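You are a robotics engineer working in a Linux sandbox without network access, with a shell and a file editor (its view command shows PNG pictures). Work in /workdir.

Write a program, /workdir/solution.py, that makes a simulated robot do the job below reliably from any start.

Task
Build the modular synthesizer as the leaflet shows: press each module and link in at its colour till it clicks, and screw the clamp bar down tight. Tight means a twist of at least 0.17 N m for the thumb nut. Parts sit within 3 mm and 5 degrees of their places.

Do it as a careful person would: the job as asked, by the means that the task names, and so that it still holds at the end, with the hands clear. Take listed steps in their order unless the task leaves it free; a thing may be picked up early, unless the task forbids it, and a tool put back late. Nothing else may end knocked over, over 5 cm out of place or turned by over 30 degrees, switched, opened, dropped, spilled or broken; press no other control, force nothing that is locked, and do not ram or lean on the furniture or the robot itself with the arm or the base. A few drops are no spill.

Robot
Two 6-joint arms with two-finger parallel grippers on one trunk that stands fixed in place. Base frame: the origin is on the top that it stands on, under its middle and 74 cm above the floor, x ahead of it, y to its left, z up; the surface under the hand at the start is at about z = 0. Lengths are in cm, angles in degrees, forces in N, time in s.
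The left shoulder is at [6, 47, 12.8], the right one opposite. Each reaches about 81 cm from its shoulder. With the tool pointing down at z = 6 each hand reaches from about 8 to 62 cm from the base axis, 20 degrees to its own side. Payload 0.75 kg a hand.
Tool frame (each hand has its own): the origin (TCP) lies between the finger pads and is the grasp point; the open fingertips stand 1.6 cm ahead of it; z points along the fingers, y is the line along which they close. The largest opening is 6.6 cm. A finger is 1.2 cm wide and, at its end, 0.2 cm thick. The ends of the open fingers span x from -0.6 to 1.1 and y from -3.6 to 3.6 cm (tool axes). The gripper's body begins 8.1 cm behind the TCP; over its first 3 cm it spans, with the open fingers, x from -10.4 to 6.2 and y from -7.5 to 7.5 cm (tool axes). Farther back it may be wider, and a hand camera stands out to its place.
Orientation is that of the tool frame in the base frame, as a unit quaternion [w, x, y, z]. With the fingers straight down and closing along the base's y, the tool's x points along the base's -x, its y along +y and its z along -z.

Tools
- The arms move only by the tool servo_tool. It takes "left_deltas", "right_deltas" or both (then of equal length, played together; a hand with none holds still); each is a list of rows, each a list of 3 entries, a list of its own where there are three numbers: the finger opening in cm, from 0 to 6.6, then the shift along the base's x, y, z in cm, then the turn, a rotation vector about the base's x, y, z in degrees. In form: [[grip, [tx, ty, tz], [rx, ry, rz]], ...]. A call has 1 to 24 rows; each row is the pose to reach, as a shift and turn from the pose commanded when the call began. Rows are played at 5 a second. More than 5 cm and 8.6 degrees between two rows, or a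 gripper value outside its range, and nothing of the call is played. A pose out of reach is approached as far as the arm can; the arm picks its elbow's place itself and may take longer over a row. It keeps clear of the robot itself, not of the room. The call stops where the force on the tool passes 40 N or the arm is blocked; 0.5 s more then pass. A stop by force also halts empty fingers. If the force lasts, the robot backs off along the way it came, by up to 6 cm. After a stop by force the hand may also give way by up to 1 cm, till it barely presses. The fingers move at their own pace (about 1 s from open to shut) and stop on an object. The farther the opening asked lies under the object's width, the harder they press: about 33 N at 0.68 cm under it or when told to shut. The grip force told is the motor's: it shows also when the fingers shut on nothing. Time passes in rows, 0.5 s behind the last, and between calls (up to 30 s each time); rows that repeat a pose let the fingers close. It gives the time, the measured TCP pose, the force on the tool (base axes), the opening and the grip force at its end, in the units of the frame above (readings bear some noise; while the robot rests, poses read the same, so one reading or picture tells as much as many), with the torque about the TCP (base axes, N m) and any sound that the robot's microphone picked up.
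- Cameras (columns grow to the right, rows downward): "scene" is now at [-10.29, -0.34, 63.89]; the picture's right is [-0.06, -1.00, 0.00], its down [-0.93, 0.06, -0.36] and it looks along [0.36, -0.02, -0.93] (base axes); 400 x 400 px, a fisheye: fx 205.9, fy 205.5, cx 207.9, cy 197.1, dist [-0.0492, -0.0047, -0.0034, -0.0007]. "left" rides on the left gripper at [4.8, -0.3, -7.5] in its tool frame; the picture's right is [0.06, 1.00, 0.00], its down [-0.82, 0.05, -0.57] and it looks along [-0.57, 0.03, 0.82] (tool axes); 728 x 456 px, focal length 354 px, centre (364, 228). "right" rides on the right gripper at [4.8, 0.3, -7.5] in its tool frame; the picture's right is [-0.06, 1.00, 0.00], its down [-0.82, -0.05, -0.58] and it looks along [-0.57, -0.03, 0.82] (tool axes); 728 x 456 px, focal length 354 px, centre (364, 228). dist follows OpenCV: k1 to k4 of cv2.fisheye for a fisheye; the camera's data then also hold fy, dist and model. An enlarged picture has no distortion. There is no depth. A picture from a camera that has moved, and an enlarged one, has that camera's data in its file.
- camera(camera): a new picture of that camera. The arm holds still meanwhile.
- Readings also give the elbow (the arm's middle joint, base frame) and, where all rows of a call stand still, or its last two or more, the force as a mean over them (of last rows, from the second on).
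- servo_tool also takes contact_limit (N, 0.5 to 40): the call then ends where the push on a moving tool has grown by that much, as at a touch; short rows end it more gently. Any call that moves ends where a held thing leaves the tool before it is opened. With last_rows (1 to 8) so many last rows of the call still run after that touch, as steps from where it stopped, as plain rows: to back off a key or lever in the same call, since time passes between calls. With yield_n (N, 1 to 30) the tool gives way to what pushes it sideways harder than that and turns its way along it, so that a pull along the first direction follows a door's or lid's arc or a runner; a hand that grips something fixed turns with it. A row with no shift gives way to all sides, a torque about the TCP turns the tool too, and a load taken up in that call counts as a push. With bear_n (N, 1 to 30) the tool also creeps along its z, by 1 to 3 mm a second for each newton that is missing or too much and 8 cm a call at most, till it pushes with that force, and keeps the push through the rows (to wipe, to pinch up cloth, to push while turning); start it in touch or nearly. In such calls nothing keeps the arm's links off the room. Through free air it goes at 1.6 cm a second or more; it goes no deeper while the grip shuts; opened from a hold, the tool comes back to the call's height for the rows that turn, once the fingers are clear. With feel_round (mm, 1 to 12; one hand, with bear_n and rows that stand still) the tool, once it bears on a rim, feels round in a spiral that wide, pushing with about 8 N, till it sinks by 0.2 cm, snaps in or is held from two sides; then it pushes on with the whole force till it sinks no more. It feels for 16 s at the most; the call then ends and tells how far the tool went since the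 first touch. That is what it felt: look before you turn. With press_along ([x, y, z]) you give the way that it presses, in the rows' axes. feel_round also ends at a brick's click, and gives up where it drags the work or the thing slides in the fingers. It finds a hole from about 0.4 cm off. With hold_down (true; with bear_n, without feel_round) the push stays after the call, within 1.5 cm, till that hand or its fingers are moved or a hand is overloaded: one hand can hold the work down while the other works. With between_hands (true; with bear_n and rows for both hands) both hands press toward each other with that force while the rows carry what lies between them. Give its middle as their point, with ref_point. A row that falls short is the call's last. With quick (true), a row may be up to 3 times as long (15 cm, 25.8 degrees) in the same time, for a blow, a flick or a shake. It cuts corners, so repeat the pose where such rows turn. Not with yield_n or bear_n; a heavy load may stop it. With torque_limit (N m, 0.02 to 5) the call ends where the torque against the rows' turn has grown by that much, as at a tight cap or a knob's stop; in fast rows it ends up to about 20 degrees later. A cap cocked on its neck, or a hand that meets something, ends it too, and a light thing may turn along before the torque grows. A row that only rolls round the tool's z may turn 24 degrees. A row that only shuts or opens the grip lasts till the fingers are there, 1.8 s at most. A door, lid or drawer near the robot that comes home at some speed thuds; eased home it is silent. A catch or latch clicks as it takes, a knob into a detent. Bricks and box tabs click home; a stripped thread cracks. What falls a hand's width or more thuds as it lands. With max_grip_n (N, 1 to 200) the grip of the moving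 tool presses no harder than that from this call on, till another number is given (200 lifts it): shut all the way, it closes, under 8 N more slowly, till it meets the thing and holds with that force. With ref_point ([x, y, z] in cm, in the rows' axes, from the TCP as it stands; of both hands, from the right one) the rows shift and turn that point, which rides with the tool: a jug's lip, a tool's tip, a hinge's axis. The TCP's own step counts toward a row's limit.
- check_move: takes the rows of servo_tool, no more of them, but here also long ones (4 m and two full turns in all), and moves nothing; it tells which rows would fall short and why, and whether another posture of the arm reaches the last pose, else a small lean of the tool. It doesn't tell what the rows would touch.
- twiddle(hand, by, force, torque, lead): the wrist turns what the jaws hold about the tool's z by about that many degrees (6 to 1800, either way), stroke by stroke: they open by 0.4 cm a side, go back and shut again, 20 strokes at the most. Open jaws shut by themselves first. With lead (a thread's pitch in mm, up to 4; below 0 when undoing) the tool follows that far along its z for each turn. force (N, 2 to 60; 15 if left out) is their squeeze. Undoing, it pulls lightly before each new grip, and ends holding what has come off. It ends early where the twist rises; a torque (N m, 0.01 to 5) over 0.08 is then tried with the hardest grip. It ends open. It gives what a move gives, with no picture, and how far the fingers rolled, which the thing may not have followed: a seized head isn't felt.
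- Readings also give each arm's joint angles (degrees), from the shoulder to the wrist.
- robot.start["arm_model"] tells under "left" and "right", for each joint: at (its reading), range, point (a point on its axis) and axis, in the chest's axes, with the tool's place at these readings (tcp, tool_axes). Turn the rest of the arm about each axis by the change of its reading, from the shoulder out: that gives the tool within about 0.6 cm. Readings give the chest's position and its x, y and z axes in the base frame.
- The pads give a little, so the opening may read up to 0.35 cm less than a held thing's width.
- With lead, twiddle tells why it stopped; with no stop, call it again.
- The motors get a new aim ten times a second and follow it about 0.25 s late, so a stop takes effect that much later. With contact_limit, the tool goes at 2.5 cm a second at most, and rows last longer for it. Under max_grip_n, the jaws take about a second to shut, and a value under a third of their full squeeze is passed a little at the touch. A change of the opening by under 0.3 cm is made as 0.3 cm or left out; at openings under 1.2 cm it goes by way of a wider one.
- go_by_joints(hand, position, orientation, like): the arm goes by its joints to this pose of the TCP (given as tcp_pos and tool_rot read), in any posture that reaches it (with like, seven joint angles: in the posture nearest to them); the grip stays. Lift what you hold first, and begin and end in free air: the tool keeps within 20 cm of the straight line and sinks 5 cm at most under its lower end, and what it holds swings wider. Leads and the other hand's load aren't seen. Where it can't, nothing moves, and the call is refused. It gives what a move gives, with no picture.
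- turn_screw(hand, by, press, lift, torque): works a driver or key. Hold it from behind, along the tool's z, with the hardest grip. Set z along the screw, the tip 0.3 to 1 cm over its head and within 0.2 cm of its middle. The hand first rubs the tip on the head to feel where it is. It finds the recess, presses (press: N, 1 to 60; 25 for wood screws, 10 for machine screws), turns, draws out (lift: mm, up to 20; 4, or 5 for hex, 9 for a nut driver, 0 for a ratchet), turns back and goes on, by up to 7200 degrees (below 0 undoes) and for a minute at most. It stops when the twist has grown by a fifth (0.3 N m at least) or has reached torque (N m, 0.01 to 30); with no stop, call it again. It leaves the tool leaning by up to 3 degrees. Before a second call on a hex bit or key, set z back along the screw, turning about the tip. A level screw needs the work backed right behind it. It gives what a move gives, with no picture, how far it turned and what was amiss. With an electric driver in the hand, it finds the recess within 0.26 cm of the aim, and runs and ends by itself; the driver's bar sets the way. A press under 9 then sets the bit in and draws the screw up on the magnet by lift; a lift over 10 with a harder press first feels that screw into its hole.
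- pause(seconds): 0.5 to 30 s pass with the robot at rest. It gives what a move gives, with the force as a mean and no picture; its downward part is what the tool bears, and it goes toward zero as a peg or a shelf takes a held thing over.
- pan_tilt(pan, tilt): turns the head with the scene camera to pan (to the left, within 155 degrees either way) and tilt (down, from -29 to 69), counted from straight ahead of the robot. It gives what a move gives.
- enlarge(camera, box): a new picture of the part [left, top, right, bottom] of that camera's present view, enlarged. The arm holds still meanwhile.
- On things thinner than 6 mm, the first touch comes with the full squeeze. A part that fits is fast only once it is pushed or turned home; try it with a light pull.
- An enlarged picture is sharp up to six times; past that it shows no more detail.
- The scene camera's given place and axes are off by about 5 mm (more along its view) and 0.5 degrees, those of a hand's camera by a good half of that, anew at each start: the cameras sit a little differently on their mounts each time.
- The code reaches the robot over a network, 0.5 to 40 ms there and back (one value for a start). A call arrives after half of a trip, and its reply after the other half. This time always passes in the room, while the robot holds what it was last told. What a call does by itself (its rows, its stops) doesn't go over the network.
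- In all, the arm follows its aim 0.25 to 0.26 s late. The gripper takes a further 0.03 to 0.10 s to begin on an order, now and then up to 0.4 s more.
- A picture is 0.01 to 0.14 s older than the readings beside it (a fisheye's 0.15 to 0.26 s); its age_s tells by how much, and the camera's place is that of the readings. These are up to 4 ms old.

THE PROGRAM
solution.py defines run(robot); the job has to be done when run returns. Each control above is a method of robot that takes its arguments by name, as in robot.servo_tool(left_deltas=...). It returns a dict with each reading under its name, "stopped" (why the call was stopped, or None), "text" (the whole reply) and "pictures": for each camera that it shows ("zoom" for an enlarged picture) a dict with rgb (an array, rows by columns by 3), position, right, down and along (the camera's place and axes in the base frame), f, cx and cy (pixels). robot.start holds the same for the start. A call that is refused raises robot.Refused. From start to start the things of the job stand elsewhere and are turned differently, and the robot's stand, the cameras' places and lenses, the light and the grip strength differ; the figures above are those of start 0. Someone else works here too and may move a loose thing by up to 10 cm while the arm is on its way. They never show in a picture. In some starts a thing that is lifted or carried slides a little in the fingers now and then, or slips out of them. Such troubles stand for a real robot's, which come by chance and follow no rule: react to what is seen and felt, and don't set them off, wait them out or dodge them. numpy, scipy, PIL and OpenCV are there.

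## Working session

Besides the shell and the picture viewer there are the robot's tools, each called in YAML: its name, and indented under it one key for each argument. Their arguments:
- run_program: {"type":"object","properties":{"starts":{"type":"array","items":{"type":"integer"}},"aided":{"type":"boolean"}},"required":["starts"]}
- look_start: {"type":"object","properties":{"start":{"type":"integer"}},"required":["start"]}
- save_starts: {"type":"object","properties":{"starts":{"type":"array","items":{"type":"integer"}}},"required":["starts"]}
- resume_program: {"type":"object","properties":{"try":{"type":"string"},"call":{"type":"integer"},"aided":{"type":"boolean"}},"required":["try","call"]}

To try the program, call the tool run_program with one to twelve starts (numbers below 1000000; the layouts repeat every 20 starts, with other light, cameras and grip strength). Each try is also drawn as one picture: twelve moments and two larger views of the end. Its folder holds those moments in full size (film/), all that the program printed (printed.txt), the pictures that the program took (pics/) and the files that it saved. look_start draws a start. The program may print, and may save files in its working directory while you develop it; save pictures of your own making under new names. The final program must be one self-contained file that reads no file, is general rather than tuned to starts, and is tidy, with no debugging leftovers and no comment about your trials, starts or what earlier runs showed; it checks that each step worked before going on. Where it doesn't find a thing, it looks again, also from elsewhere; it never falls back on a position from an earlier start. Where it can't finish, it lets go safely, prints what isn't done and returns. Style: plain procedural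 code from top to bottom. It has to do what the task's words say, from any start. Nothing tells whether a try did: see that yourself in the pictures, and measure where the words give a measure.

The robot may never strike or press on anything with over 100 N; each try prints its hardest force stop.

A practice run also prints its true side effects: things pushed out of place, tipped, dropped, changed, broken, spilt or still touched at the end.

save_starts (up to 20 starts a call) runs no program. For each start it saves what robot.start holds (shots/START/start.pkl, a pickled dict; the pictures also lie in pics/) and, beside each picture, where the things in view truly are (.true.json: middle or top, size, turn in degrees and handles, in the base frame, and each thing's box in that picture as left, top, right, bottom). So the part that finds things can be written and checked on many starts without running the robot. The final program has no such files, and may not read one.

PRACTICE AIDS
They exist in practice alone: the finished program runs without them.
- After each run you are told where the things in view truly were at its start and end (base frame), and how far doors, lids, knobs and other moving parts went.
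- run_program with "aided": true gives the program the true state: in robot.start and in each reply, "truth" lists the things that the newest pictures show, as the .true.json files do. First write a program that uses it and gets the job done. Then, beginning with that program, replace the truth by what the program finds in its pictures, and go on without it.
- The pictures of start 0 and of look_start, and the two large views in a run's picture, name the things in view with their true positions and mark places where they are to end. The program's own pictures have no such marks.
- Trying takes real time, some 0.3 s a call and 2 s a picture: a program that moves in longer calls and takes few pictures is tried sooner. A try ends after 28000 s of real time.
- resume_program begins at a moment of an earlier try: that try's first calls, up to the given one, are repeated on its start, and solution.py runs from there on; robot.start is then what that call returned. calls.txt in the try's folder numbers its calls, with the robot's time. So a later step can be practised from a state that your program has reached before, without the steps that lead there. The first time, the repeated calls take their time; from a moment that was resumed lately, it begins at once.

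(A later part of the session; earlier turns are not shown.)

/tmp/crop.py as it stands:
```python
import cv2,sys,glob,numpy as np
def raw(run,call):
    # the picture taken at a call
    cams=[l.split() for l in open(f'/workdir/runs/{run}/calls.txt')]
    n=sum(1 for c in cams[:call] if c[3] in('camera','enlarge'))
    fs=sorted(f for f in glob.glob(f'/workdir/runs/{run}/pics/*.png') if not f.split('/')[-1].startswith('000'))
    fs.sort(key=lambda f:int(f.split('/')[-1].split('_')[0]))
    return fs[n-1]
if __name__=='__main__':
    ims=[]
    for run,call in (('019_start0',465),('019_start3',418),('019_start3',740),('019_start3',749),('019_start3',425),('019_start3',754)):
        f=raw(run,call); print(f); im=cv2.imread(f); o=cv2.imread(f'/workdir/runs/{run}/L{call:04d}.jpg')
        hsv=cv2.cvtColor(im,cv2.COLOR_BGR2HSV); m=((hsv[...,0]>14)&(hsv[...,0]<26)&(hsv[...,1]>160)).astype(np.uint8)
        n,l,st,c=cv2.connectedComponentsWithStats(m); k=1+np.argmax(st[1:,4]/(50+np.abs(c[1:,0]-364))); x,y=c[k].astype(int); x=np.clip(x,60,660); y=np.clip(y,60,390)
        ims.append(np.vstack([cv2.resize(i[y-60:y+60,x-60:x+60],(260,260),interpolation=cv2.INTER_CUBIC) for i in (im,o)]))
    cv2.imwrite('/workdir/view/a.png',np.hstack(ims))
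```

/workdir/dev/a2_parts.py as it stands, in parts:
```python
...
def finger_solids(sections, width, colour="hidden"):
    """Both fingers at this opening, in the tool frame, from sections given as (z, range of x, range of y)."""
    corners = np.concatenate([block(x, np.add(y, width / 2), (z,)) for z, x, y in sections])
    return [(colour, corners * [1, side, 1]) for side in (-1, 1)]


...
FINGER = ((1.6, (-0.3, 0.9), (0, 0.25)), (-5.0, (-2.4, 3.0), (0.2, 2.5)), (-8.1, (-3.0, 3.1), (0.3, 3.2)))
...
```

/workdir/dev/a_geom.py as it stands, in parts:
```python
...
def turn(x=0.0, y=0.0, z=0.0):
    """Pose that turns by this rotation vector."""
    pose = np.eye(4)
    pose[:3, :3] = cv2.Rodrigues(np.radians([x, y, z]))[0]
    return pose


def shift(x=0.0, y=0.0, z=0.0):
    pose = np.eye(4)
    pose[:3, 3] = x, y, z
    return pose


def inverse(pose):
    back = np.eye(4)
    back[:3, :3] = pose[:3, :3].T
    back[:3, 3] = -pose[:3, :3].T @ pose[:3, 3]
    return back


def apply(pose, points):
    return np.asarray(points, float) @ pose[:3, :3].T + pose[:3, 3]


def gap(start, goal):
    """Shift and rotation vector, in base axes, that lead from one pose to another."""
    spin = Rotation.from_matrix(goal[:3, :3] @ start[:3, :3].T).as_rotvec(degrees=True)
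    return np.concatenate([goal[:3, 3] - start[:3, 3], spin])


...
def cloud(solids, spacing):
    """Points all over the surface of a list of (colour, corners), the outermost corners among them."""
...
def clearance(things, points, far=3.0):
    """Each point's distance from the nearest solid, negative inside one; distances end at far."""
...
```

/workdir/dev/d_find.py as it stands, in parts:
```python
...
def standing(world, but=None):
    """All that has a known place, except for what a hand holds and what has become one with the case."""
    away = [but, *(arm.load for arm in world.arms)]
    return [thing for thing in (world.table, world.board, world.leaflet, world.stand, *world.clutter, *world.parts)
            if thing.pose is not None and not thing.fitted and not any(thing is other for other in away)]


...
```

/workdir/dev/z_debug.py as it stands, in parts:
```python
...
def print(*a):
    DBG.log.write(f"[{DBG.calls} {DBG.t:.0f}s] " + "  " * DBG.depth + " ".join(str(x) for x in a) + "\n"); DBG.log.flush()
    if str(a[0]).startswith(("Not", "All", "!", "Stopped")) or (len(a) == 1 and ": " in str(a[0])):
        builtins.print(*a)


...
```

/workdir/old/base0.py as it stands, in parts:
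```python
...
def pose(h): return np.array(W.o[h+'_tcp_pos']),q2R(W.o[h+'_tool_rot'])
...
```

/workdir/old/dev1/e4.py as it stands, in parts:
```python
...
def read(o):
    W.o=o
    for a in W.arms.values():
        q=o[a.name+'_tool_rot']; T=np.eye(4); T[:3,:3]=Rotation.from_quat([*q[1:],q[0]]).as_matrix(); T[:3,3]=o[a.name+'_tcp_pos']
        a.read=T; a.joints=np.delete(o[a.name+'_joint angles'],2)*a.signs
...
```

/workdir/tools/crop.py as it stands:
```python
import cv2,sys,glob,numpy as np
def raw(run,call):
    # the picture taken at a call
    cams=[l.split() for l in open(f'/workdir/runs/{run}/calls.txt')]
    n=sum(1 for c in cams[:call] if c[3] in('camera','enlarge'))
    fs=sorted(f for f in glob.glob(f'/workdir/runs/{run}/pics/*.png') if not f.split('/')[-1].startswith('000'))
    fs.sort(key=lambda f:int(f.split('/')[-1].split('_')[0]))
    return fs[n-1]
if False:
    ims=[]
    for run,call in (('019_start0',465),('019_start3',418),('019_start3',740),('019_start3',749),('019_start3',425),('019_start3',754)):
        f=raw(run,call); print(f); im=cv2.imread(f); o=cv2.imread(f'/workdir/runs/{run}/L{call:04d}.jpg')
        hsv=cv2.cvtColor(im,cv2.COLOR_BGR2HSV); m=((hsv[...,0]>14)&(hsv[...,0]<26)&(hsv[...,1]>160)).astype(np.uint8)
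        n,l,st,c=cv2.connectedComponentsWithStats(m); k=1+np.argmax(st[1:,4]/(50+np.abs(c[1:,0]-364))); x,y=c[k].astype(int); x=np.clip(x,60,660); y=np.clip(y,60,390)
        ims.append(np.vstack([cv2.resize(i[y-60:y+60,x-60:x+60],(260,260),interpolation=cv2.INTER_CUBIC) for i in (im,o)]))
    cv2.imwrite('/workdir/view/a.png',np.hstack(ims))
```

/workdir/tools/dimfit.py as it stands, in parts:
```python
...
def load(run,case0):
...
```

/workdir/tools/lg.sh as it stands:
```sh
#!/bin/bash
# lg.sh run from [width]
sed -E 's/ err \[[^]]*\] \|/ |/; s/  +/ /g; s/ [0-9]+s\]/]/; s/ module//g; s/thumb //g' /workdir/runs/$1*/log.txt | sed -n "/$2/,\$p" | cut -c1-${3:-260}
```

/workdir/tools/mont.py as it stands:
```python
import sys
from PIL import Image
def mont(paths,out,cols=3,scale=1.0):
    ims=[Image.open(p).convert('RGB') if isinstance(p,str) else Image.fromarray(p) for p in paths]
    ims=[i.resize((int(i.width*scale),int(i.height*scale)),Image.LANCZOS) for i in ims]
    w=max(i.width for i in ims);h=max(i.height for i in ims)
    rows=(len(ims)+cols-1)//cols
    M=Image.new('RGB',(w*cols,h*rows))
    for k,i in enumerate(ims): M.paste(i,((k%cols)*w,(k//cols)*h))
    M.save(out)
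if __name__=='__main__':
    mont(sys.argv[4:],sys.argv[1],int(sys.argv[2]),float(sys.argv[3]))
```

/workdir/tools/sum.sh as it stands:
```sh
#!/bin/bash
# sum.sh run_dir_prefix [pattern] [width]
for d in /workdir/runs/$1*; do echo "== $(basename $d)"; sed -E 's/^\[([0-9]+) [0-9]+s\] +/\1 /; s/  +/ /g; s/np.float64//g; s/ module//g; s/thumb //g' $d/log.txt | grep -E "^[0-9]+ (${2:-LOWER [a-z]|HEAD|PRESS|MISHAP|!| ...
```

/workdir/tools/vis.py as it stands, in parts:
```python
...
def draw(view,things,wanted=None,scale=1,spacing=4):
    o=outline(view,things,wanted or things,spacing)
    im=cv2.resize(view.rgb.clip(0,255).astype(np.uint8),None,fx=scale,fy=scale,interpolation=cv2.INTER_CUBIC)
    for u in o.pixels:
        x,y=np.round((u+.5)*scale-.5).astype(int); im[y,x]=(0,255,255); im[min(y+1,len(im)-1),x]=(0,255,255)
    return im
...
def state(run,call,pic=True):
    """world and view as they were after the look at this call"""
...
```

run_program:
  starts: [0,3,1,2,5,6]
  aided: true

```text
start 0: the program ran to its end; ended at 785 s after 618 calls; force stops 0; side effects: none; picture: runs/020_start0/film.png
truly, at the start (base frame, cm): synthesizer case middle [33.3, 2.9, 4.5], turned -90.0 degrees; clamp bar middle [20.8, -17.6, 2.4], turned -90.0 degrees; orange oscillator module middle [36.3, -26.0, 2.9], turned -144.0 degrees; purple filter module middle [35.4, 20.5, 2.9], turned 75.0 degrees; white amplifier module middle [38.8, 30.6, 2.9], turned 56.0 degrees; pink output module middle [31.6, -12.4, 2.9], turned 98.0 degrees; red shorting link middle [9.7, 20.0, 0.6], turned 174.0 degrees; blue shorting link middle [10.6, 25.8, 0.6], turned 124.0 degrees; synthesizer kit board middle [30.8, 2.9, 1.0], turned -90.0 degrees; yellow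 kids t-shirt middle [31.2, 47.7, 2.7], its own corners (two of the hem, then the upper outer ends) [[24.3, 49.2, 0.1], [37.8, 58.7, 0.7], [38.8, 45.0, 0.2], [31.0, 46.4, 0.1]], the middle of its top edge [37.4, 44.9, 0.6], 20% lying open; synthesizer leaflet middle [54.5, -0.9, 13.3], turned -90.0 degrees
truly, at the end (base frame, cm): synthesizer case middle [33.3, 2.9, 4.5], turned -90.0 degrees; clamp bar middle [38.9, 2.8, 6.1], turned 90.0 degrees; orange oscillator module middle [33.3, 8.5, 4.9], turned -91.0 degrees; purple filter module middle [33.3, 4.8, 4.9], turned -90.0 degrees; white amplifier module middle [33.3, 1.1, 4.9], turned -90.0 degrees; pink output module middle [33.3, -2.6, 4.9], turned -90.0 degrees; thumb nut middle [14.4, 8.0, 0.8], turned -151.0 degrees; red shorting link middle [9.7, 20.0, 0.6], turned 174.0 degrees; blue shorting link middle [10.6, 25.8, 0.6], turned 124.0 degrees; yellow kids t-shirt middle [31.2, 47.7, 2.7], its own corners (two of the hem, then the upper outer ends) [[24.3, 49.2, 0.1], [37.8, 58.7, 0.7], [38.8, 45.0, 0.2], [31.0, 46.4, 0.1]], the middle of its top edge [37.4, 44.9, 0.6], 20% lying open
left thumb nut: no hand can take it as it lies
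left thumb nut: no hand can take it as it lies
left thumb nut: no hand can take it as it lies
left thumb nut: no hand can take it as it lies
left thumb nut: no hand can take it as it lies
left thumb nut: no hand can take it as it lies
left thumb nut: no hand can take it as it lies
left thumb nut: no hand can take it as it lies
Not done: left thumb nut, right thumb nut, blue link, yellow link, red link
! calls 618 cpu 74

start 3: the program ran to its end; ended at 1023 s after 812 calls; force stops 0; side effects: none; picture: runs/020_start3/film.png
truly, at the start (base frame, cm): synthesizer case middle [33.3, -7.1, 4.5], turned -90.0 degrees; clamp bar middle [20.8, -27.6, 2.4], turned -90.0 degrees; orange oscillator module middle [30.3, -38.3, 2.9], turned 54.0 degrees; purple filter module middle [34.3, 9.9, 4.1], turned -92.0 degrees; white amplifier module middle [36.2, 16.1, 2.9], turned 98.0 degrees; pink output module middle [35.4, -27.9, 2.9], turned 78.0 degrees; thumb nut middle [14.4, -23.9, 0.8], turned 47.0 degrees; red shorting link middle [22.5, 10.0, 1.7], turned 166.0 degrees; blue shorting link middle [14.5, 27.6, 0.6], turned -56.0 degrees; synthesizer kit board middle [30.8, -7.1, 1.0], turned -90.0 degrees; synthesizer leaflet middle [54.2, -8.6, 13.3], turned -89.0 degrees; yellow kids t-shirt middle [31.2, 37.7, 2.7], its own corners (two of the hem, then the upper outer ends) [[24.3, 39.2, 0.1], [37.8, 48.7, 0.7], [38.8, 35.0, 0.2], [31.0, 36.4, 0.1]], the middle of its top edge [37.4, 34.9, 0.6], 20% lying open
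truly, at the end (base frame, cm): synthesizer case middle [33.2, -7.0, 4.5], turned -89.0 degrees; clamp bar middle [39.0, -6.8, 6.1], turned 91.0 degrees; orange oscillator module middle [33.1, -1.4, 5.0], turned -89.0 degrees; purple filter module middle [33.2, -5.1, 5.0], turned -89.0 degrees; white amplifier module middle [33.2, -8.8, 4.9], turned -89.0 degrees; pink output module middle [33.3, -12.5, 4.9], turned -90.0 degrees; thumb nut middle [14.7, -14.4, 0.8], turned -17.0 degrees; thumb nut middle [38.8, 2.1, 7.3], turned 23.0 degrees; red shorting link middle [22.5, 10.1, 1.7], turned 166.0 degrees; yellow shorting link middle [22.3, 6.9, 2.4], turned -90.0 degrees; blue shorting link middle [14.5, 27.6, 0.6], turned -56.0 degrees; yellow kids t-shirt middle [31.2, 37.7, 2.7], its own corners (two of the hem, then the upper outer ends) [[24.3, 39.2, 0.1], [37.8, 48.7, 0.7], [38.8, 35.0, 0.2], [31.0, 36.4, 0.1]], the middle of its top edge [37.4, 34.9, 0.6], 20% lying open
right thumb nut: no hand can take it as it lies
right thumb nut: no hand can take it as it lies
right thumb nut: no hand can take it as it lies
right thumb nut: no hand can take it as it lies
right thumb nut: no hand can take it as it lies
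right thumb nut: no hand can take it as it lies
right thumb nut: no hand can take it as it lies
right thumb nut: no hand can take it as it lies
Not done: right thumb nut, blue link, yellow link, red link
! calls 812 cpu 67

start 1: the program ran to its end; ended at 1729 s after 1416 calls; force stops 0; side effects: none; picture: runs/020_start1/film.png
truly, at the start (base frame, cm): synthesizer case middle [33.3, 2.9, 4.5], turned -90.0 degrees; clamp bar middle [20.8, -17.6, 2.4], turned -90.0 degrees; orange oscillator module middle [39.2, -27.7, 2.9], turned -168.0 degrees; purple filter module middle [34.3, 19.9, 4.1], turned -92.0 degrees; white amplifier module middle [35.1, 32.2, 2.9], turned -96.0 degrees; pink output module middle [34.3, -14.1, 4.1], turned -93.0 degrees; thumb nut middle [14.3, -6.9, 0.8], turned -117.0 degrees; thumb nut middle [13.1, 5.6, 0.8], turned -75.0 degrees; red shorting link middle [16.8, 22.6, 0.9], turned -45.0 degrees; yellow shorting link middle [18.5, 17.0, 1.7], turned 144.0 degrees; blue shorting link middle [30.7, 25.5, 1.7], turned 107.0 degrees; synthesizer kit board middle [30.8, 2.9, 1.0], turned -90.0 degrees; synthesizer leaflet middle [53.9, 2.9, 13.3], turned -90.0 degrees; yellow kids t-shirt middle [31.2, 47.7, 2.7], its own corners (two of the hem, then the upper outer ends) [[24.3, 49.2, 0.1], [37.8, 58.7, 0.7], [38.8, 45.0, 0.2], [31.0, 46.4, 0.1]], the middle of its top edge [37.4, 44.9, 0.6], 20% lying open
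truly, at the end (base frame, cm): synthesizer case middle [32.6, 3.0, 4.5], turned -90.0 degrees; clamp bar middle [38.3, 2.9, 6.1], turned 90.0 degrees; orange oscillator module middle [32.7, 8.5, 4.9], turned -90.0 degrees; purple filter module middle [32.7, 4.8, 4.9], turned -90.0 degrees; white amplifier module middle [32.6, 1.1, 4.9], turned -90.0 degrees; pink output module middle [32.6, -2.6, 4.9], turned -90.0 degrees; thumb nut middle [38.4, 12.0, 7.3], turned -174.0 degrees; thumb nut middle [38.3, -6.0, 7.3], turned 44.0 degrees; red shorting link middle [27.9, 6.7, 6.9], turned 90.0 degrees; yellow shorting link middle [27.9, 3.0, 6.9], turned 91.0 degrees; blue shorting link middle [27.9, -0.7, 6.9], turned 90.0 degrees; yellow kids t-shirt middle [31.2, 47.7, 2.7], its own corners (two of the hem, then the upper outer ends) [[24.3, 49.2, 0.1], [37.8, 58.7, 0.7], [38.8, 45.0, 0.2], [31.0, 46.4, 0.1]], the middle of its top edge [37.4, 44.9, 0.6], 20% lying open
white module: it has slipped in the fingers
right thumb nut: the wrist was stopped
All parts are fitted.
! calls 1416 cpu 87

start 2: the program ran to its end; ended at 1367 s after 1155 calls; force stops 0; side effects: none; picture: runs/020_start2/film.png
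truly, at the start (base frame, cm): synthesizer case middle [33.3, 2.9, 4.5], turned -90.0 degrees; clamp bar middle [20.8, -17.6, 2.4], turned -90.0 degrees; orange oscillator module middle [32.8, -30.5, 2.8], turned -64.0 degrees; purple filter module middle [34.3, 19.9, 4.1], turned -92.0 degrees; white amplifier module middle [34.3, 28.4, 4.1], turned -88.0 degrees; pink output module middle [34.3, -14.1, 4.1], turned -93.0 degrees; thumb nut middle [13.4, 9.1, 0.8], turned -69.0 degrees; thumb nut middle [15.1, 2.1, 0.8], turned -45.0 degrees; red shorting link middle [7.6, 21.3, 0.6], turned -63.0 degrees; yellow shorting link middle [12.9, 15.5, 0.6], turned -111.0 degrees; blue shorting link middle [19.1, 26.8, 1.7], turned -161.0 degrees; yellow kids t-shirt middle [31.2, 47.7, 2.7], its own corners (two of the hem, then the upper outer ends) [[24.3, 49.2, 0.1], [37.8, 58.7, 0.7], [38.8, 45.0, 0.2], [31.0, 46.4, 0.1]], the middle of its top edge [37.4, 44.9, 0.6], 20% lying open; synthesizer kit board middle [30.8, 2.9, 1.0], turned -90.0 degrees; stickers stock case middle [73.5, -25.0, 4.0], turned 0.0 degrees; synthesizer leaflet middle [53.9, 2.9, 13.3], turned -90.0 degrees
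truly, at the end (base frame, cm): synthesizer case middle [33.0, 3.0, 4.5], turned -89.0 degrees; clamp bar middle [38.7, 3.2, 6.1], turned 91.0 degrees; orange oscillator module middle [32.9, 8.6, 4.9], turned -89.0 degrees; purple filter module middle [33.0, 4.9, 4.9], turned -89.0 degrees; white amplifier module middle [33.1, 1.2, 4.9], turned -89.0 degrees; pink output module middle [33.1, -2.5, 4.9], turned -89.0 degrees; thumb nut middle [38.9, -5.8, 7.3], turned 17.0 degrees; thumb nut middle [38.6, 12.2, 7.3], turned -82.0 degrees; red shorting link middle [28.3, 6.7, 6.9], turned 91.0 degrees; yellow shorting link middle [28.3, 3.0, 6.9], turned 91.0 degrees; blue shorting link middle [28.4, -0.8, 6.9], turned 91.0 degrees; yellow kids t-shirt middle [31.2, 47.7, 2.7], its own corners (two of the hem, then the upper outer ends) [[24.3, 49.2, 0.1], [37.8, 58.7, 0.7], [38.8, 45.0, 0.2], [31.0, 46.4, 0.1]], the middle of its top edge [37.4, 44.9, 0.6], 20% lying open
All parts are fitted.
! calls 1155 cpu 65

start 5: the program ran to its end; ended at 1600 s after 1281 calls; force stops 0; side effects: none; picture: runs/020_start5/film.png
truly, at the start (base frame, cm): synthesizer case middle [33.3, -7.1, 4.5], turned -90.0 degrees; clamp bar middle [20.8, -27.6, 2.4], turned -90.0 degrees; orange oscillator module middle [36.0, -35.0, 2.9], turned 147.0 degrees; purple filter module middle [34.1, 11.9, 2.9], turned -83.0 degrees; white amplifier module middle [34.3, 18.4, 4.1], turned -88.0 degrees; pink output module middle [34.3, -24.1, 4.1], turned -93.0 degrees; red shorting link middle [24.3, 13.1, 1.7], turned -90.0 degrees; yellow shorting link middle [8.9, 6.6, 0.6], turned -96.0 degrees; blue shorting link middle [21.3, 23.8, 1.7], turned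 14.0 degrees; synthesizer kit board middle [30.8, -7.1, 1.0], turned -90.0 degrees; synthesizer leaflet middle [54.6, -6.5, 13.3], turned -91.0 degrees; yellow kids t-shirt middle [31.2, 37.7, 2.7], its own corners (two of the hem, then the upper outer ends) [[24.3, 39.2, 0.1], [37.8, 48.7, 0.7], [38.8, 35.0, 0.2], [31.0, 36.4, 0.1]], the middle of its top edge [37.4, 34.9, 0.6], 20% lying open; stickers stock case middle [73.5, -35.0, 4.0], turned 0.0 degrees
truly, at the end (base frame, cm): synthesizer case middle [33.1, -7.0, 4.5], turned -89.0 degrees; clamp bar middle [38.8, -6.8, 6.1], turned 90.0 degrees; orange oscillator module middle [33.0, -1.4, 4.9], turned -89.0 degrees; purple filter module middle [33.0, -5.1, 4.9], turned -89.0 degrees; white amplifier module middle [33.1, -8.8, 4.9], turned -89.0 degrees; pink output module middle [33.1, -12.5, 4.9], turned -90.0 degrees; thumb nut middle [38.6, 2.1, 7.3], turned -118.0 degrees; thumb nut middle [38.9, -15.9, 7.3], turned 86.0 degrees; red shorting link middle [28.3, -3.3, 6.9], turned 90.0 degrees; yellow shorting link middle [28.4, -7.0, 6.9], turned 92.0 degrees; blue shorting link middle [28.4, -10.7, 7.1], turned 93.0 degrees; yellow kids t-shirt middle [31.2, 37.7, 2.7], its own corners (two of the hem, then the upper outer ends) [[24.3, 39.2, 0.1], [37.8, 48.7, 0.7], [38.8, 35.0, 0.2], [31.0, 36.4, 0.1]], the middle of its top edge [37.4, 34.9, 0.6], 20% lying open
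All parts are fitted.
! calls 1281 cpu 82

start 6: the program ran to its end; ended at 1568 s after 1290 calls; force stops 0; side effects: none; picture: runs/020_start6/film.png
truly, at the start (base frame, cm): synthesizer case middle [33.3, 2.9, 4.5], turned -90.0 degrees; clamp bar middle [20.8, -17.6, 2.4], turned -90.0 degrees; orange oscillator module middle [27.8, -26.2, 2.9], turned 168.0 degrees; purple filter module middle [34.3, 19.9, 4.1], turned -92.0 degrees; white amplifier module middle [32.6, 31.0, 2.9], turned -82.0 degrees; pink output module middle [31.2, -10.9, 2.9], turned -93.0 degrees; red shorting link middle [19.9, 25.4, 1.7], turned 2.0 degrees; yellow shorting link middle [12.3, 15.3, 0.6], turned -174.0 degrees; blue shorting link middle [8.7, 25.1, 0.6], turned -123.0 degrees; synthesizer kit board middle [30.8, 2.9, 1.0], turned -90.0 degrees; synthesizer leaflet middle [53.9, 2.9, 13.3], turned -90.0 degrees; yellow kids t-shirt middle [31.2, 47.7, 2.7], its own corners (two of the hem, then the upper outer ends) [[24.3, 49.2, 0.1], [37.8, 58.7, 0.7], [38.8, 45.0, 0.2], [31.0, 46.4, 0.1]], the middle of its top edge [37.4, 44.9, 0.6], 20% lying open
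truly, at the end (base frame, cm): synthesizer case middle [33.0, 3.0, 4.5], turned -90.0 degrees; clamp bar middle [38.6, 3.0, 6.1], turned 90.0 degrees; orange oscillator module middle [33.0, 8.6, 4.9], turned -89.0 degrees; purple filter module middle [33.0, 4.9, 4.9], turned -89.0 degrees; white amplifier module middle [33.0, 1.2, 4.9], turned -90.0 degrees; pink output module middle [33.0, -2.5, 4.9], turned -90.0 degrees; thumb nut middle [38.6, 12.1, 7.3], turned -140.0 degrees; thumb nut middle [38.8, -5.9, 7.3], turned 154.0 degrees; red shorting link middle [28.3, 6.7, 6.9], turned 92.0 degrees; yellow shorting link middle [28.3, 3.0, 6.9], turned 89.0 degrees; blue shorting link middle [28.3, -0.7, 6.9], turned 91.0 degrees; yellow kids t-shirt middle [31.2, 47.7, 2.7], its own corners (two of the hem, then the upper outer ends) [[24.3, 49.2, 0.1], [37.8, 58.7, 0.7], [38.8, 45.0, 0.2], [31.0, 46.4, 0.1]], the middle of its top edge [37.4, 44.9, 0.6], 20% lying open
All parts are fitted.
! calls 1290 cpu 86
```

```bash
cd /workdir && tools/lg.sh 020_start5 "fit_part blue" 220 | sed -n '/insert/,/fit_part yellow/p' | tail -22; grep -E "blue link" runs/020_start5/log.txt | tail -2 | cut -c1-100; tools/lg.sh 020_start1 "fit_part right" 260 | grep -B6 -A8 "wrist was" | head -24
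```

```text
[1222] plan l w3.0 l48 (44/48) from [24.88 12.91 1.74] t92 to [28.31 -3.42 6.82]
[1222] pick red link 
[1227] look left True | case 39/0.49 err [-0.07 -0.13 -1.18] tilt 0/0; red link 44/0.82 err [ 0.09 -0.12 -0.02] tilt 92/90
[1230] look left True | case 30/0.40 err [-0.08 -0.15 -1.18] tilt 0/0; red link 43/0.86 err [ 0.12 -0.12 -0.02] tilt 92/90
[1235] look left True | case 27/0.56 err [-0.05 -0.18 -1.18] tilt 0/0; red link 36/1.00 err [ 0.04 -0.16 0. ] tilt 91/90 | carried [-0.03 -0.01 -0.19 -0.06 1.45 0.05] w 2.89 like 0.95
[1235] insert left 
[1239] look left True | case 619/0.74 err [-0.02 -0.22 -1.18] tilt 0/0; red link 36/1.00 err [ 0.06 -0.18 0.19] tilt 0/1 | carried [-0.02 -0.01 -0.18 -0.08 1.47 -0.02] w 2.89 like 0.93
[1242] look left True | case 612/0.60 err [ 0.02 -0.2 -1.18] tilt 0/0; red link 23/1.00 err [ 0.14 -0.22 0.21] tilt 0/1 | carried [-0.02 -0.02 -0.18 -0.04 1.28 -0.2 ] w 2.89 like 0.93
[1244] look left True | case 630/0.60 err [ 0.02 -0.17 -1.18] tilt 0/0; red link 24/0.96 err [ 0.04 -0.2 0.24] tilt 0/1 | carried [-0.03 -0.02 -0.19 -0.16 1.01 -0.04] w 2.89 like 0.90
[1245] HEAD red link [0. 0.] 0/0.00 case 447/0.82 err [ 0.04 -0.2 0.24] tilt 0/1 err [ 0.02 -0.17 -1.18] tilt 0/0
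[1252] LOWER red link -0.28 [ 0.03 -0.01] F 4.0
[1254] press red link
[1258] look left True | case 444/0.80 err [-0. -0.26 -1.18] tilt 0/0; red link 45/1.00 err [ 0.14 -0.22 0.16] tilt 0/0
[1262] look left True | case 446/0.80 err [-0.03 -0.27 -1.18] tilt 0/0; red link 31/1.00 err [ 0.14 -0.22 0.16] tilt 0/0
[1263] look left True | case 447/0.79 err [-0.04 -0.27 -1.18] tilt 0/0; red link 30/1.00 err [ 0.03 -0.25 0.14] tilt 1/0
[1272] LOWER None -0.37 [0.01 0.03] F 0.1
[1276] reply servo_tool ['heard: snap']
[1276] PRESS 18 [ 0.01 0.01 -0.47] [-0.7 3.2 16.4] 1
[1277] confirm left red link
[1278] look left True | case 440/0.78 err [-0.06 -0.24 -1.18] tilt 0/0; red link 32/1.00 err [ 0. -0.25 0.2 ] tilt 1/0
[1281] All parts are fitted.
[1281] ! calls 1281 cpu 82
[1012 1297s]     confirm  right blue link
[1013 1297s]       look right True err [-0.18 -0.19  0.04 -0.22 -0.65 -1.39 -0.48  0.04 -0.16] | cas
[1039] look right True | case 310/0.64 err [ 0.3 0.02 -1.19] tilt 0/0; right nut 87/0.86 err [0.31 0.04 0.03] tilt 0/0
[1053] STROKE 2190 0.03 idle 0.14 w 2.34 grip 23.0 case [33.2 3.22] -87.9
[1058] look right True | case 312/0.65 err [ 0.28 0.04 -1.19] tilt 0/0; right nut 84/0.83 err [0.33 0.04 0.13] tilt 0/0
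[1075] STROKE 2288 0.22 idle 0.14 [0.25 0.3 0.31 0.34 0.17 0.21] w 1.71 grip 23.2 case [33.18 3.24] -87.8
[1079] look right True | case 327/0.61 err [ 0.23 0.08 -1.19] tilt 0/0; right nut 83/0.82 err [ 0.23 -0.04 0.11] tilt 0/0
[1089] reply servo_tool ['stopped in row 3 (right hand): the held thing left the tool; the commanded pose is now the measured one']
[1089] MISHAP the wrist was stopped
[1089] right nut: the wrist was stopped
[1089] recover 
[1090] survey 
[1099] in_seat right nut
[1104] look right True | case 739/0.69 err [ 0.23 0.1 -1.19] tilt 0/0; right nut 53/0.79 err [0.5 0.22 0.46] tilt 0/0; blue link 25/0.88 err [0.36 0.04 0.05] tilt 86/90; yellow link 23/0.87 err [0.3 0.04 0.01] tilt 90/90; red link 12/0.92 err [0.33 0.02 0.04] 
[1104] relief 0.01
[1104] screw right nut
[1104] range right (np.float64(-165.0), np.float64(35.0))
[1109] look right True | case 325/0.64 err [ 0.22 0.13 -1.19] tilt 0/0; right nut 70/0.93 err [0.32 0.09 0.1 ] tilt 0/0
```

```bash
cd /workdir && tools/lg.sh 020_start5 "fit_part blue" 220 | sed -n '1,/fit_part yellow/p' | tail -22 ; awk -F'[][]' '$2>=1066 && $2<=1089' runs/020_start1/moves.txt | sed -E 's/ +/ /g; s/want \[[^]]*\] //; s/left \[[^]]*\] //' | cut -c1-150; tools/sum.sh 020 'STROKE [0-9]+ 0\.[1-9]' 140
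```

```text
[950] plan l w3.0 l58 (33/58) from [21.33 24.22 1.77] t91 to [ 28.43 -10.84 6.82]
[950] pick blue link 
[954] look left True | blue link 76/0.92 err [ 0.3 -0.27 0.07] tilt 89/90; red link 39/0.90 err [ 0.04 -0.08 0.01] tilt 89/90
[957] look left True | blue link 77/0.83 err [ 0.3 -0.29 0.09] tilt 89/90; red link 44/0.89 err [ 0.04 -0.08 0.01] tilt 89/90
[961] settle left [ 0.03 -0.12 0.05 -0.21 -0.21 0.1 ] [-3.4 6.1 2.4]
[964] look left True | red link 14/1.00 err [ 0.04 -0.08 0.01] tilt 89/90; blue link 59/0.90 err [ 0.3 -0.33 0.27] tilt 90/90 | carried [ 0.01 0. -0.24 -0.07 1.01 -0.01] w 2.89 like 0.97
[964] insert left 
[968] look left True | case 500/0.53 err [-0.05 -0.14 -1.18] tilt 0/0; blue link 59/0.97 err [-0.11 -0.11 0.09] tilt 2/1 | carried [-0.02 0. -0.18 -0.27 2.51 0.14] w 2.89 like 0.94
[970] look left True | case 786/0.62 err [-0.08 -0.11 -1.19] tilt 0/0; blue link 59/0.90 err [ 0.05 -0.17 0.17] tilt 1/1 | carried [-0.04 0. -0.15 -0.32 2.59 -0.13] w 2.89 like 0.93
[972] look left True | case 905/0.63 err [-0.03 -0.11 -1.18] tilt 0/0; blue link 56/0.89 err [ 0.02 -0.18 0.16] tilt 1/1 | carried [-0.02 0.01 -0.17 -0.53 3.35 -0.05] w 2.89 like 0.93
[973] HEAD blue link [0. 0.] 4/1.00 case 530/0.77 err [ 0.02 -0.18 0.16] tilt 1/1 err [-0.03 -0.11 -1.18] tilt 0/0
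[979] LOWER blue link 0.06 [-0.03 0.01] F 1.0
[981] press blue link
[990] look right True | case 424/0.81 err [-0.04 -0.14 -1.18] tilt 0/0; blue link 35/1.00 err [-0.01 -0.15 0.21] tilt 0/0
[994] look right True | case 407/0.82 err [-0.04 -0.17 -1.19] tilt 0/0; blue link 28/1.00 err [-0.01 -0.15 0.21] tilt 0/0
[995] look right True | case 409/0.83 err [-0.05 -0.17 -1.19] tilt 0/0; blue link 28/1.00 err [-0.06 -0.21 0.09] tilt 2/0
[1007] LOWER None -0.35 [0.03 0.08] F 0.2
[1011] reply servo_tool ['heard: snap']
[1011] PRESS 18 [ 0.05 0.15 -0.49] [-2. -1.6 15.1] 1
[1012] confirm right blue link
[1013] look right True | case 414/0.82 err [-0.05 -0.16 -1.19] tilt 0/0; blue link 30/1.00 err [-0.09 -0.19 0.14] tilt 1/0
[1013] fit_part yellow link
[1066] r n1 q [ 51.33 39.45 57.34 -1.82 85.29 -99.53] = [-0.14 0.19 -0. 0.25 -0.01 -0.78] F [-0.6 -2.3 -0.2] w 2.38 []
[1067] r n1 q [ 51.23 39.51 57.25 -1.75 85.38 -95.57] = [-0.19 0.23 0.01 0.26 -0.11 -0.72] F [1.9 0.2 1.3] w 2.38 []
[1068] r n1 q [ 51.18 39.36 57.51 -1.88 85.26 -91.18] = [-0.23 0.33 -0. 0.33 0.02 -0.3 ] F [2.7 0.6 1.6] w 2.34 []
[1069] r n1 q [ 51.06 39.44 57.32 -1.85 85.53 -87.54] = [-0.29 0.41 -0.02 0.44 -0.12 -0.52] F [ 0.6 -2.4 1. ] w 2.3 []
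[1070] r n1 q [ 51.02 39.44 57.36 -1.88 85.52 -83.51] = [-0.32 0.45 -0. 0.48 -0.12 -0.46] F [3.1 1.6 2.5] w 2.3 []
[1071] r n1 q [ 50.99 39.51 57.24 -2.05 85.69 -79.38] = [-0.38 0.52 -0. 0.68 -0.06 -0.31] F [ 1.8 -1.3 2.8] w 2.3 []
[1072] r n1 q [ 50.89 39.38 57.47 -2.1 85.75 -75.68] = [-0.4 0.67 -0.01 0.83 -0.12 -0.51] F [-4.7 -9.5 0.2] w 2.23 []
[1073] r n1 q [ 50.76 39.22 57.75 -1.99 85.59 -71.25] = [-0.43 0.76 -0.01 0.73 -0.17 0.06] F [4.3 1.1 4.9] w 2.14 []
[1074] r n1 q [ 50.74 39.14 57.92 -2.03 85.66 -67.57] = [-0.4 0.85 -0. 0.88 -0.25 -0.25] F [3. 0.3 5.6] w 2.09 []
[1075] r n3 q [ 50.64 38.97 58.17 -2.28 86.31 -49.78] = [-0.33 1.21 -0.04 1.61 -0.55 -0.37] F [ 0.4 -4.9 6.9] w 1.71 []
[1076] r n3 q [ 50.59 39. 58.23 -2.16 86. -49.75] = [-0.39 1.15 0.02 1.36 -0.49 -0.28] F [4.07 5.19 1.08] w 3.51 []
[1078] r n17 q [ 51.31 39.11 57.37 -1.46 85.28 -165.05] = [-0.06 0.11 -0.29 -0.22 -0.06 0.17] F [-1.2 -1.5 0.7] w 3.51 []
[1080] r n3 q [ 51.4 39.18 57.26 -1.68 85.2 -165.27] = [-0.04 -0.06 0. 0.03 0.25 -0.33] F [-0.6 -0.62 0.48] w 2.34 []
[1081] r n1 q [ 51.4 39.18 57.26 -1.68 85.2 -165.27] = [-0.04 -0.06 0. 0.03 0.25 -0.33] F [-2.5 -3.4 0.6] w 2.34 []
[1082] r n3 q [ 51.37 39.21 57.21 -1.87 84.77 -148.03] = [-0.22 -0.13 0.01 -0.19 0.64 -1.09] F [-0.6 -2.4 -0.2] w 2.39 []
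[1083] r n1 q [ 51.28 39.21 57.17 -1.82 84.71 -143.93] = [-0.29 -0.12 -0.01 -0.3 0.67 -0.91] F [ 2. 0.8 -0.8] w 2.34 []
[1084] r n1 q [ 51.19 39.13 57.31 -1.86 84.47 -140.09] = [-0.39 -0.08 -0.01 -0.41 0.81 -0.99] F [6.9 5.6 1.9] w 2.32 []
[1085] r n1 q [ 51.12 39.12 57.33 -1.84 84.37 -135.91] = [-0.45 -0.07 -0.01 -0.5 0.86 -0.73] F [6. 3. 0.4] w 2.32 []
[1086] r n1 q [ 51.08 39.24 57.1 -1.8 84.69 -132.29] = [-0.45 -0.03 -0.02 -0.35 0.68 -1.06] F [4.7 3. 1.7] w 2.32 []
[1087] r n1 q [ 51.02 39.29 57. -2.01 84.75 -127.63] = [-0.56 0.04 -0.02 -0.21 0.85 -0.36] F [3.7 1.7 0.1] w 2.21 []
[1088] r n1 q [ 50.89 39.25 57.07 -1.9 84.71 -123.76] = [-0.62 0.1 -0.03 -0.29 0.79 -0.35] F [4.5 3. 1.4] w 2.14 []
[1089] r n3 q [ 50.28 39.33 56.81 -2.44 84.53 -105.69] = [-1.3 0.46 -0.09 -0.23 1.42 0.27] F [-3. -3. -2.6] w 0.0 stopped in row 3 (right hand): the h
== 020_start0
== 020_start1
790 STROKE 2181 0.26 idle 0.12 [0.13 0.11 0.13 0.17 0.36 0.39] w 2.36 grip 23.0 case [33.28 3.13] -87.5
1075 STROKE 2288 0.22 idle 0.14 [0.25 0.3 0.31 0.34 0.17 0.21] w 1.71 grip 23.2 case [33.18 3.24] -87.8
1126 STROKE 2376 0.18 idle 0.14 [0.24 0.33 0.31 0.22 0.12 0.1 ] w 1.75 grip 22.9 case [33.13 3.23] -88.4
1146 STROKE 2430 0.24 idle 0.14 [0.25 0.36 0.39 0.38 0.28 0.28] w 2.39 grip 22.8 case [33.05 3.16] -89.1
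1167 STROKE 2476 0.16 idle 0.14 [0.25 0.3 0.31 0.28 0.12 0.12] w 1.69 grip 22.9 case [33.04 3.16] -89.1
1181 STROKE 2522 0.16 idle 0.14 [0.23 0.28 0.32 0.23 0.04 0.11] w 1.73 grip 22.9 case [33.01 3.12] -89.3
1198 STROKE 2568 0.26 idle 0.14 [0.24 0.27 0.15 0.31 0.41 0.4 ] w 2.36 grip 23.0 case [32.98 3.08] -89.6
== 020_start2
642 STROKE 2204 0.23 idle 0.12 [0.28 0.34 0.36 0.24 0.11 0.13] w 1.71 grip 28.6 case [33.33 3.26] -88.5
654 STROKE 2226 0.4 idle 0.12 [0.36 0.24 0.11 0.13 0.58 0.45] w 2.35 grip 29.1 case [33.35 3.22] -88.6
938 STROKE 2207 0.27 idle 0.11 [0.19 0.24 0.28 0.32 0.37 0.39] w 2.32 grip 29.2 case [33.25 3.18] -89.5
== 020_start3
702 STROKE 2184 0.28 idle 0.16 [0.19 0.18 0.19 0.19 0.43 0.44] w 2.34 grip 33.2 case [33.41 -6.43] -89.2
== 020_start5
683 STROKE 2190 0.3 idle 0.11 [0.1 0.13 0.16 0.23 0.42 0.39] w 2.34 grip 31.4 case [33.23 -6.96] -89.1
940 STROKE 2177 0.34 idle 0.11 [0.13 0.12 0.15 0.15 0.46 0.43] w 2.34 grip 30.8 case [33.11 -7.11] -89.8
== 020_start6
743 STROKE 2180 0.31 idle 0.12 [0.13 0.09 0.07 0.22 0.43 0.43] w 2.37 grip 32.6 case [33.86 3.82] -88.5
1036 STROKE 2199 0.26 idle 0.14 [0.27 0.27 0.17 0.32 0.39 0.42] w 2.31 grip 33.2 case [33.74 3.73] -89.4
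```

```bash
cd /workdir && python3 tools/mont.py view/a.png 2 1 runs/020_start5/L1013.jpg runs/020_start5/L1278.jpg runs/020_start1/L1079.jpg runs/020_start1/L1104.jpg
```

```text
(no output)
```

View /workdir/view/a.png

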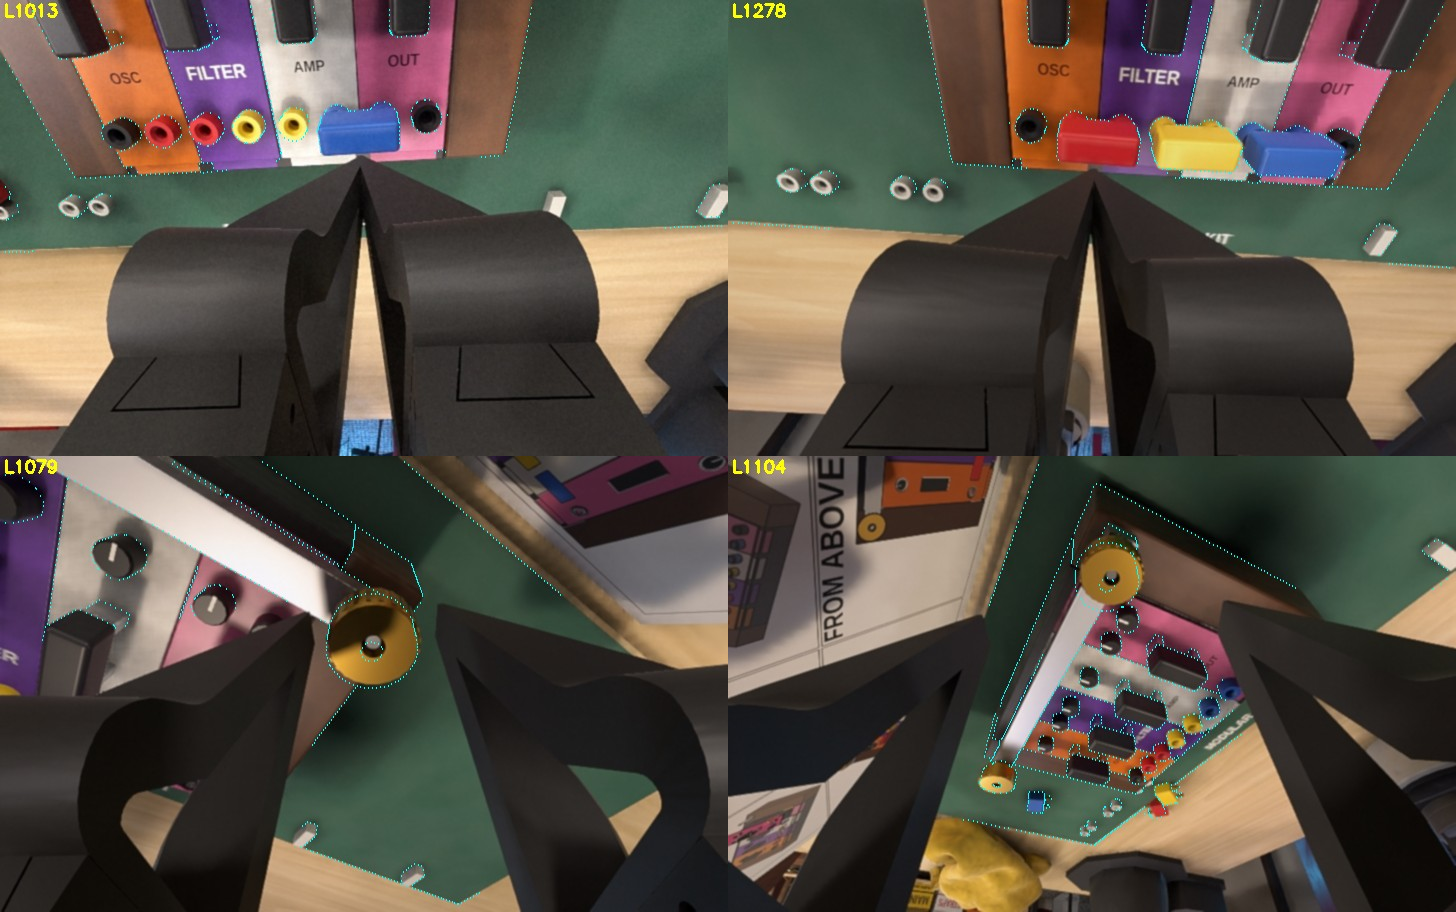

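```bash
cd /workdir && ls runs/020_start5/pics | tail -3; tools/lg.sh 020_start5 "fit_part yellow" 170 | sed -n '1,/fit_part red/p' | grep -vE "look" | tail -22; awk -F'[][]' '$2>=1170 && $2<=1192' runs/020_start5/moves.txt | sed -E 's/ +/ /g; s/want \[[^]]*\] //; s/left \[[^]]*\] //; s/q \[[^]]*\] //' | cut -c1-150
```

```text
968_right.png
986_right.json
986_right.png
[1126] settle left [ 0.12 -0.22 -0.05 -0.13 -0.09 -0.26] [ 0.8 9.9 -3.1]
[1133] HEAD yellow link [0. 0.] 0/0.00 case 396/0.80 err [-0.08 -0.17 0.36] tilt 0/1 err [-0.07 -0.17 -1.18] tilt 0/0
[1142] LOWER yellow link 0.25 [-0.06 0.12] F 1.1
[1143] settle left [0.02 0.13 0.06 0.48 0.24 0.03] [-0.9 3.3 -5.7]
[1145] HEAD yellow link [0. 0.] 0/0.00 case 404/0.77 err [-0.08 -0.21 0.24] tilt 0/1 err [-0.06 -0.16 -1.18] tilt 0/0
[1152] LOWER yellow link 0.49 [0.06 0.17] F 2.8
[1153] settle left [-0.09 -0.15 0.12 -0.06 -0.05 -0.15] [ 2.2 9.8 -3. ]
[1155] HEAD yellow link [0. 0.] 0/0.00 case 396/0.78 err [-0.07 -0.13 0.3 ] tilt 0/1 err [-0.06 -0.14 -1.18] tilt 0/0
[1163] LOWER yellow link 0.5 [0.04 0.13] F 1.3
[1164] settle left [ 0.11 0.15 0.1 0.32 -0.03 -0.34] [-0.1 0.7 -6.3]
[1168] HEAD yellow link [0. 0.] 0/0.00 case 397/0.77 err [-0.07 -0.2 0.33] tilt 0/1 err [-0.06 -0.15 -1.18] tilt 0/0
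[1173] LOWER yellow link 0.51 [0.15 0.27] F 2.2
[1180] HEAD yellow link [0. 0.] 0/0.00 case 400/0.79 err [-0.08 -0.16 0.27] tilt 0/1 err [-0.06 -0.19 -1.18] tilt 0/0
[1184] settle left [ 0.09 0.1 0.02 0.45 -0.1 -0.32] [-1.1 -6.5 0.3]
[1189] LOWER yellow link -0.11 [0.12 0.2 ] F -0.1
[1190] reply servo_tool ['heard: pop']
[1191] press yellow link
[1208] LOWER None -0.4 [0.12 0.04] F 2.7
[1212] reply servo_tool ['heard: snap']
[1212] PRESS 18 [ 0.12 0.05 -0.49] [-1.1 -2.3 16.9] 1
[1213] confirm right yellow link
[1214] fit_part red link
[1170] r n2 = [-0.02 -0.17 -0.17 -0.22 0.39 -0.13] F [-1.9 -1.1 3.2] w 2.89 []
[1171] r n2 = [-0.08 -0.21 -0.45 -0.58 0.39 -0.16] F [-1. -1. 6.9] w 2.89 []
[1172] r n2 = [-0.14 -0.28 -0.72 -0.83 0.79 -0.15] F [-2.5 0.9 9.3] w 2.89 []
[1173] r n2 = [-0.15 -0.27 -0.01 -0.33 0.8 -0.44] F [ 0.2 -0.5 2.2] w 2.89 []
[1174] r n2 = [-0.09 -0.07 0. -0.1 0.03 0.17] F [ 2. 8.6 -2.9] w 2.89 []
[1176] r n2 = [-0.19 0.01 -0. -0.18 -0.02 -0.03] F [ 2.5 9.9 -3.4] w 2.89 []
[1177] r n2 = [-0.02 0.14 -0.06 0.05 0.02 0.32] F [ 1.1 3.5 -4.1] w 2.89 []
[1178] r n2 = [ 0. 0. -0.06 -0.22 0.02 0.07] F [ 0.2 -3.5 -0.5] w 2.89 []
[1181] r n2 = [ 0.03 -0.13 -0.16 -0.16 0.27 -0.34] F [ 2.5 9.3 -3. ] w 2.89 []
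[1182] r n2 = [ 0.11 -0.02 0.03 -0.15 -0.09 -0.08] F [-0.1 1.2 0.2] w 2.89 []
[1183] r n2 = [ 0.12 0.01 0.05 -0.15 -0.24 -0.08] F [-0.7 1. 0.1] w 2.89 []
[1184] r n2 = [ 0.09 0.1 0.02 0.45 -0.1 -0.31] F [-1.1 -6.5 0.3] w 2.89 []
[1185] r n2 = [ 0.08 -0.08 -0.25 -0.45 -0.09 0.04] F [-1.7 -5.4 2. ] w 2.89 []
[1186] r n2 = [ 0.01 -0.1 -0.3 -0.54 0.16 0.25] F [-0.2 0. 3.8] w 2.89 []
[1187] r n2 = [-0.08 -0.17 -0.43 -0.8 0.26 0.26] F [-0.1 1.1 4.2] w 2.89 []
[1188] r n2 = [-0.12 -0.2 -0.39 -0.9 0.37 0.22] F [0.6 2.6 4. ] w 2.89 []
[1189] r n2 = [-0.12 -0.2 0.01 -0.96 0.37 0.06] F [ 0. 2. -0.1] w 2.89 []
[1190] r n3 = [ 0.07 -0.23 -0.07 -0.31 0.16 -0.27] F [-0.2 -0.09 0.74] w 3.54 ['heard: pop']
[1191] r n4 = [-0.12 0.18 -0.1 -0.08 0.1 0.46] F [ 0.7 0.7 -5.4] w 3.59 []
[1192] r n3 = [-0. -0.01 -0.05 -0.05 -0. 0.1 ] F [ 0.68 -0.34 -5.12] w 0.0 []
```

```bash
cd /workdir && grep -c "pop" runs/019*/log.txt runs/020*/log.txt | tr '\n' ' '; echo; for r in 019_start12 019_start4 020_start1 020_start2 020_start5 020_start6; do echo $r; tools/lg.sh $r "fit_part blue" 300 | grep -E "fit_part|plan|LOWER [a-z]" | sed -E 's/from \[[^]]*\]//g; s/to \[[^]]*\]//g; s/^\[[0-9]+\] //; s/LOWER [a-z]+ link ([^ ]+).*/\1/; s/fit_part/\n/; s/ +/ /g' | tr '\n' ' ' | sed 's/  */ /g; s/ \(blue\|yellow\|red\) link/\n  \1/g'; echo; done
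cat > /tmp/t3.py <<'EOF'
exec(open('/workdir/tools/vis.py').read())
w,arm,v=state('020_start5',1179)
print(gap(np.eye(4),inverse(arm.carried)), inverse(arm.carried)@[0.3,0,1.6,1])
blue=w.parts[8]; blue.pose=w.case.pose@blue.seat
for width in (2.89,3.25,3.54):
    pts=cloud(finger_solids(FINGER,width),0.08)
    print(width,[round(clearance([blue],apply(w.case.pose@shift(z=h)@inverse(w.case.pose)@(w.case.pose@arm.load.seat@[np.eye(4),turn(z=180)][int((inverse(w.case.pose)@arm.load.pose)[0,0]<0)])@inverse(arm.carried),pts)).min(),2) for h in (0.9,0.6,0.4,0.3,0.1)])
cv2.imwrite('/workdir/view/a.png',draw(v,standing(w)+[arm.load],[w.case,arm.load],2)[100:700,300:1150,::-1])
EOF
python3 /tmp/t3.py
```

```text
runs/019_start0/log.txt:0 runs/019_start12/log.txt:0 runs/019_start3/log.txt:0 runs/019_start4/log.txt:0 runs/020_start0/log.txt:0 runs/020_start1/log.txt:0 runs/020_start2/log.txt:0 runs/020_start3/log.txt:0 runs/020_start5/log.txt:1 runs/020_start6/log.txt:0 
019_start12

  blue plan l w3.0 l90 (1/0) t90 > l w3.0 l48 (42/48) t90 0.4 plan l w3.0 l48 (49/48) t97 0.06 plan l w3.0 l48 (42/48) t90 -0.1
  yellow plan l w3.0 l90 (1/0) t91 > r w3.0 l48 (42/48) t90 0.39 plan r w3.0 l48 (40/48) t88 0.22 0.41 0.46 0.25 0.54 -0.1
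  red plan l w3.0 l90 (0/0) t90 > r w3.0 l48 (42/48) t90 -0.09 plan r w3.0 l90 (1/0) t89 > r w3.0 l48 (42/48) t90 0.12 plan r w3.0 l48 (41/48) t89 -0.25 
019_start4

  blue plan l w3.0 l58 (31/58) t89 -0.34
  yellow plan r w1.22 l0 (1/0) t1 0.04
  red plan l w3.0 l48 (42/48) t90 -0.34 
020_start1

  blue plan l w3.0 l48 (41/48) t89 0.11
  yellow plan l w3.0 l48 (43/48) t91 0.28 0.29 0.47 -0.17
  red plan l w3.0 l48 (42/48) t90 -0.12 
020_start2

  blue plan l w3.0 l58 (32/58) t90 -0.29
  yellow plan l w3.0 l48 (40/48) t88 -0.35
  red plan l w3.0 l58 (32/58) t90 0.21 -0.24 
020_start5

  blue plan l w3.0 l58 (33/58) t91 0.06
  yellow plan l w3.0 l90 (2/0) t88 > r w3.0 l48 (42/48) t90 0.21 plan r w3.0 l48 (42/48) t90 0.36 0.2 0.42 0.25 0.5 0.25 0.49 0.5 0.51 -0.11
  red plan l w3.0 l48 (44/48) t92 -0.28 
020_start6

  blue plan l w3.0 l58 (31/58) t89 -0.14
  yellow plan l w3.0 l90 (1/0) t90 > l w3.0 l48 (42/48) t90 0.0 plan l w3.0 l48 (43/48) t91 -0.12
  red plan l w3.0 l130 (39/40) t91 > l w3.0 l48 (42/48) t90 0.04 plan l w3.0 l48 (41/48) t89 0.16 0.07 
[  0.01  -1.31   1.38 -99.25 -99.06 -44.21] [0.02 0.07 0.53 1.  ]
2.89 [np.float64(0.28), np.float64(0.23), np.float64(0.19), np.float64(0.15), np.float64(0.13)]
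3.25 [np.float64(0.13), np.float64(0.08), np.float64(0.02), np.float64(0.01), np.float64(-0.03)]
3.54 [np.float64(-0.0), np.float64(-0.03), np.float64(-0.09), np.float64(-0.11), np.float64(-0.14)]
```

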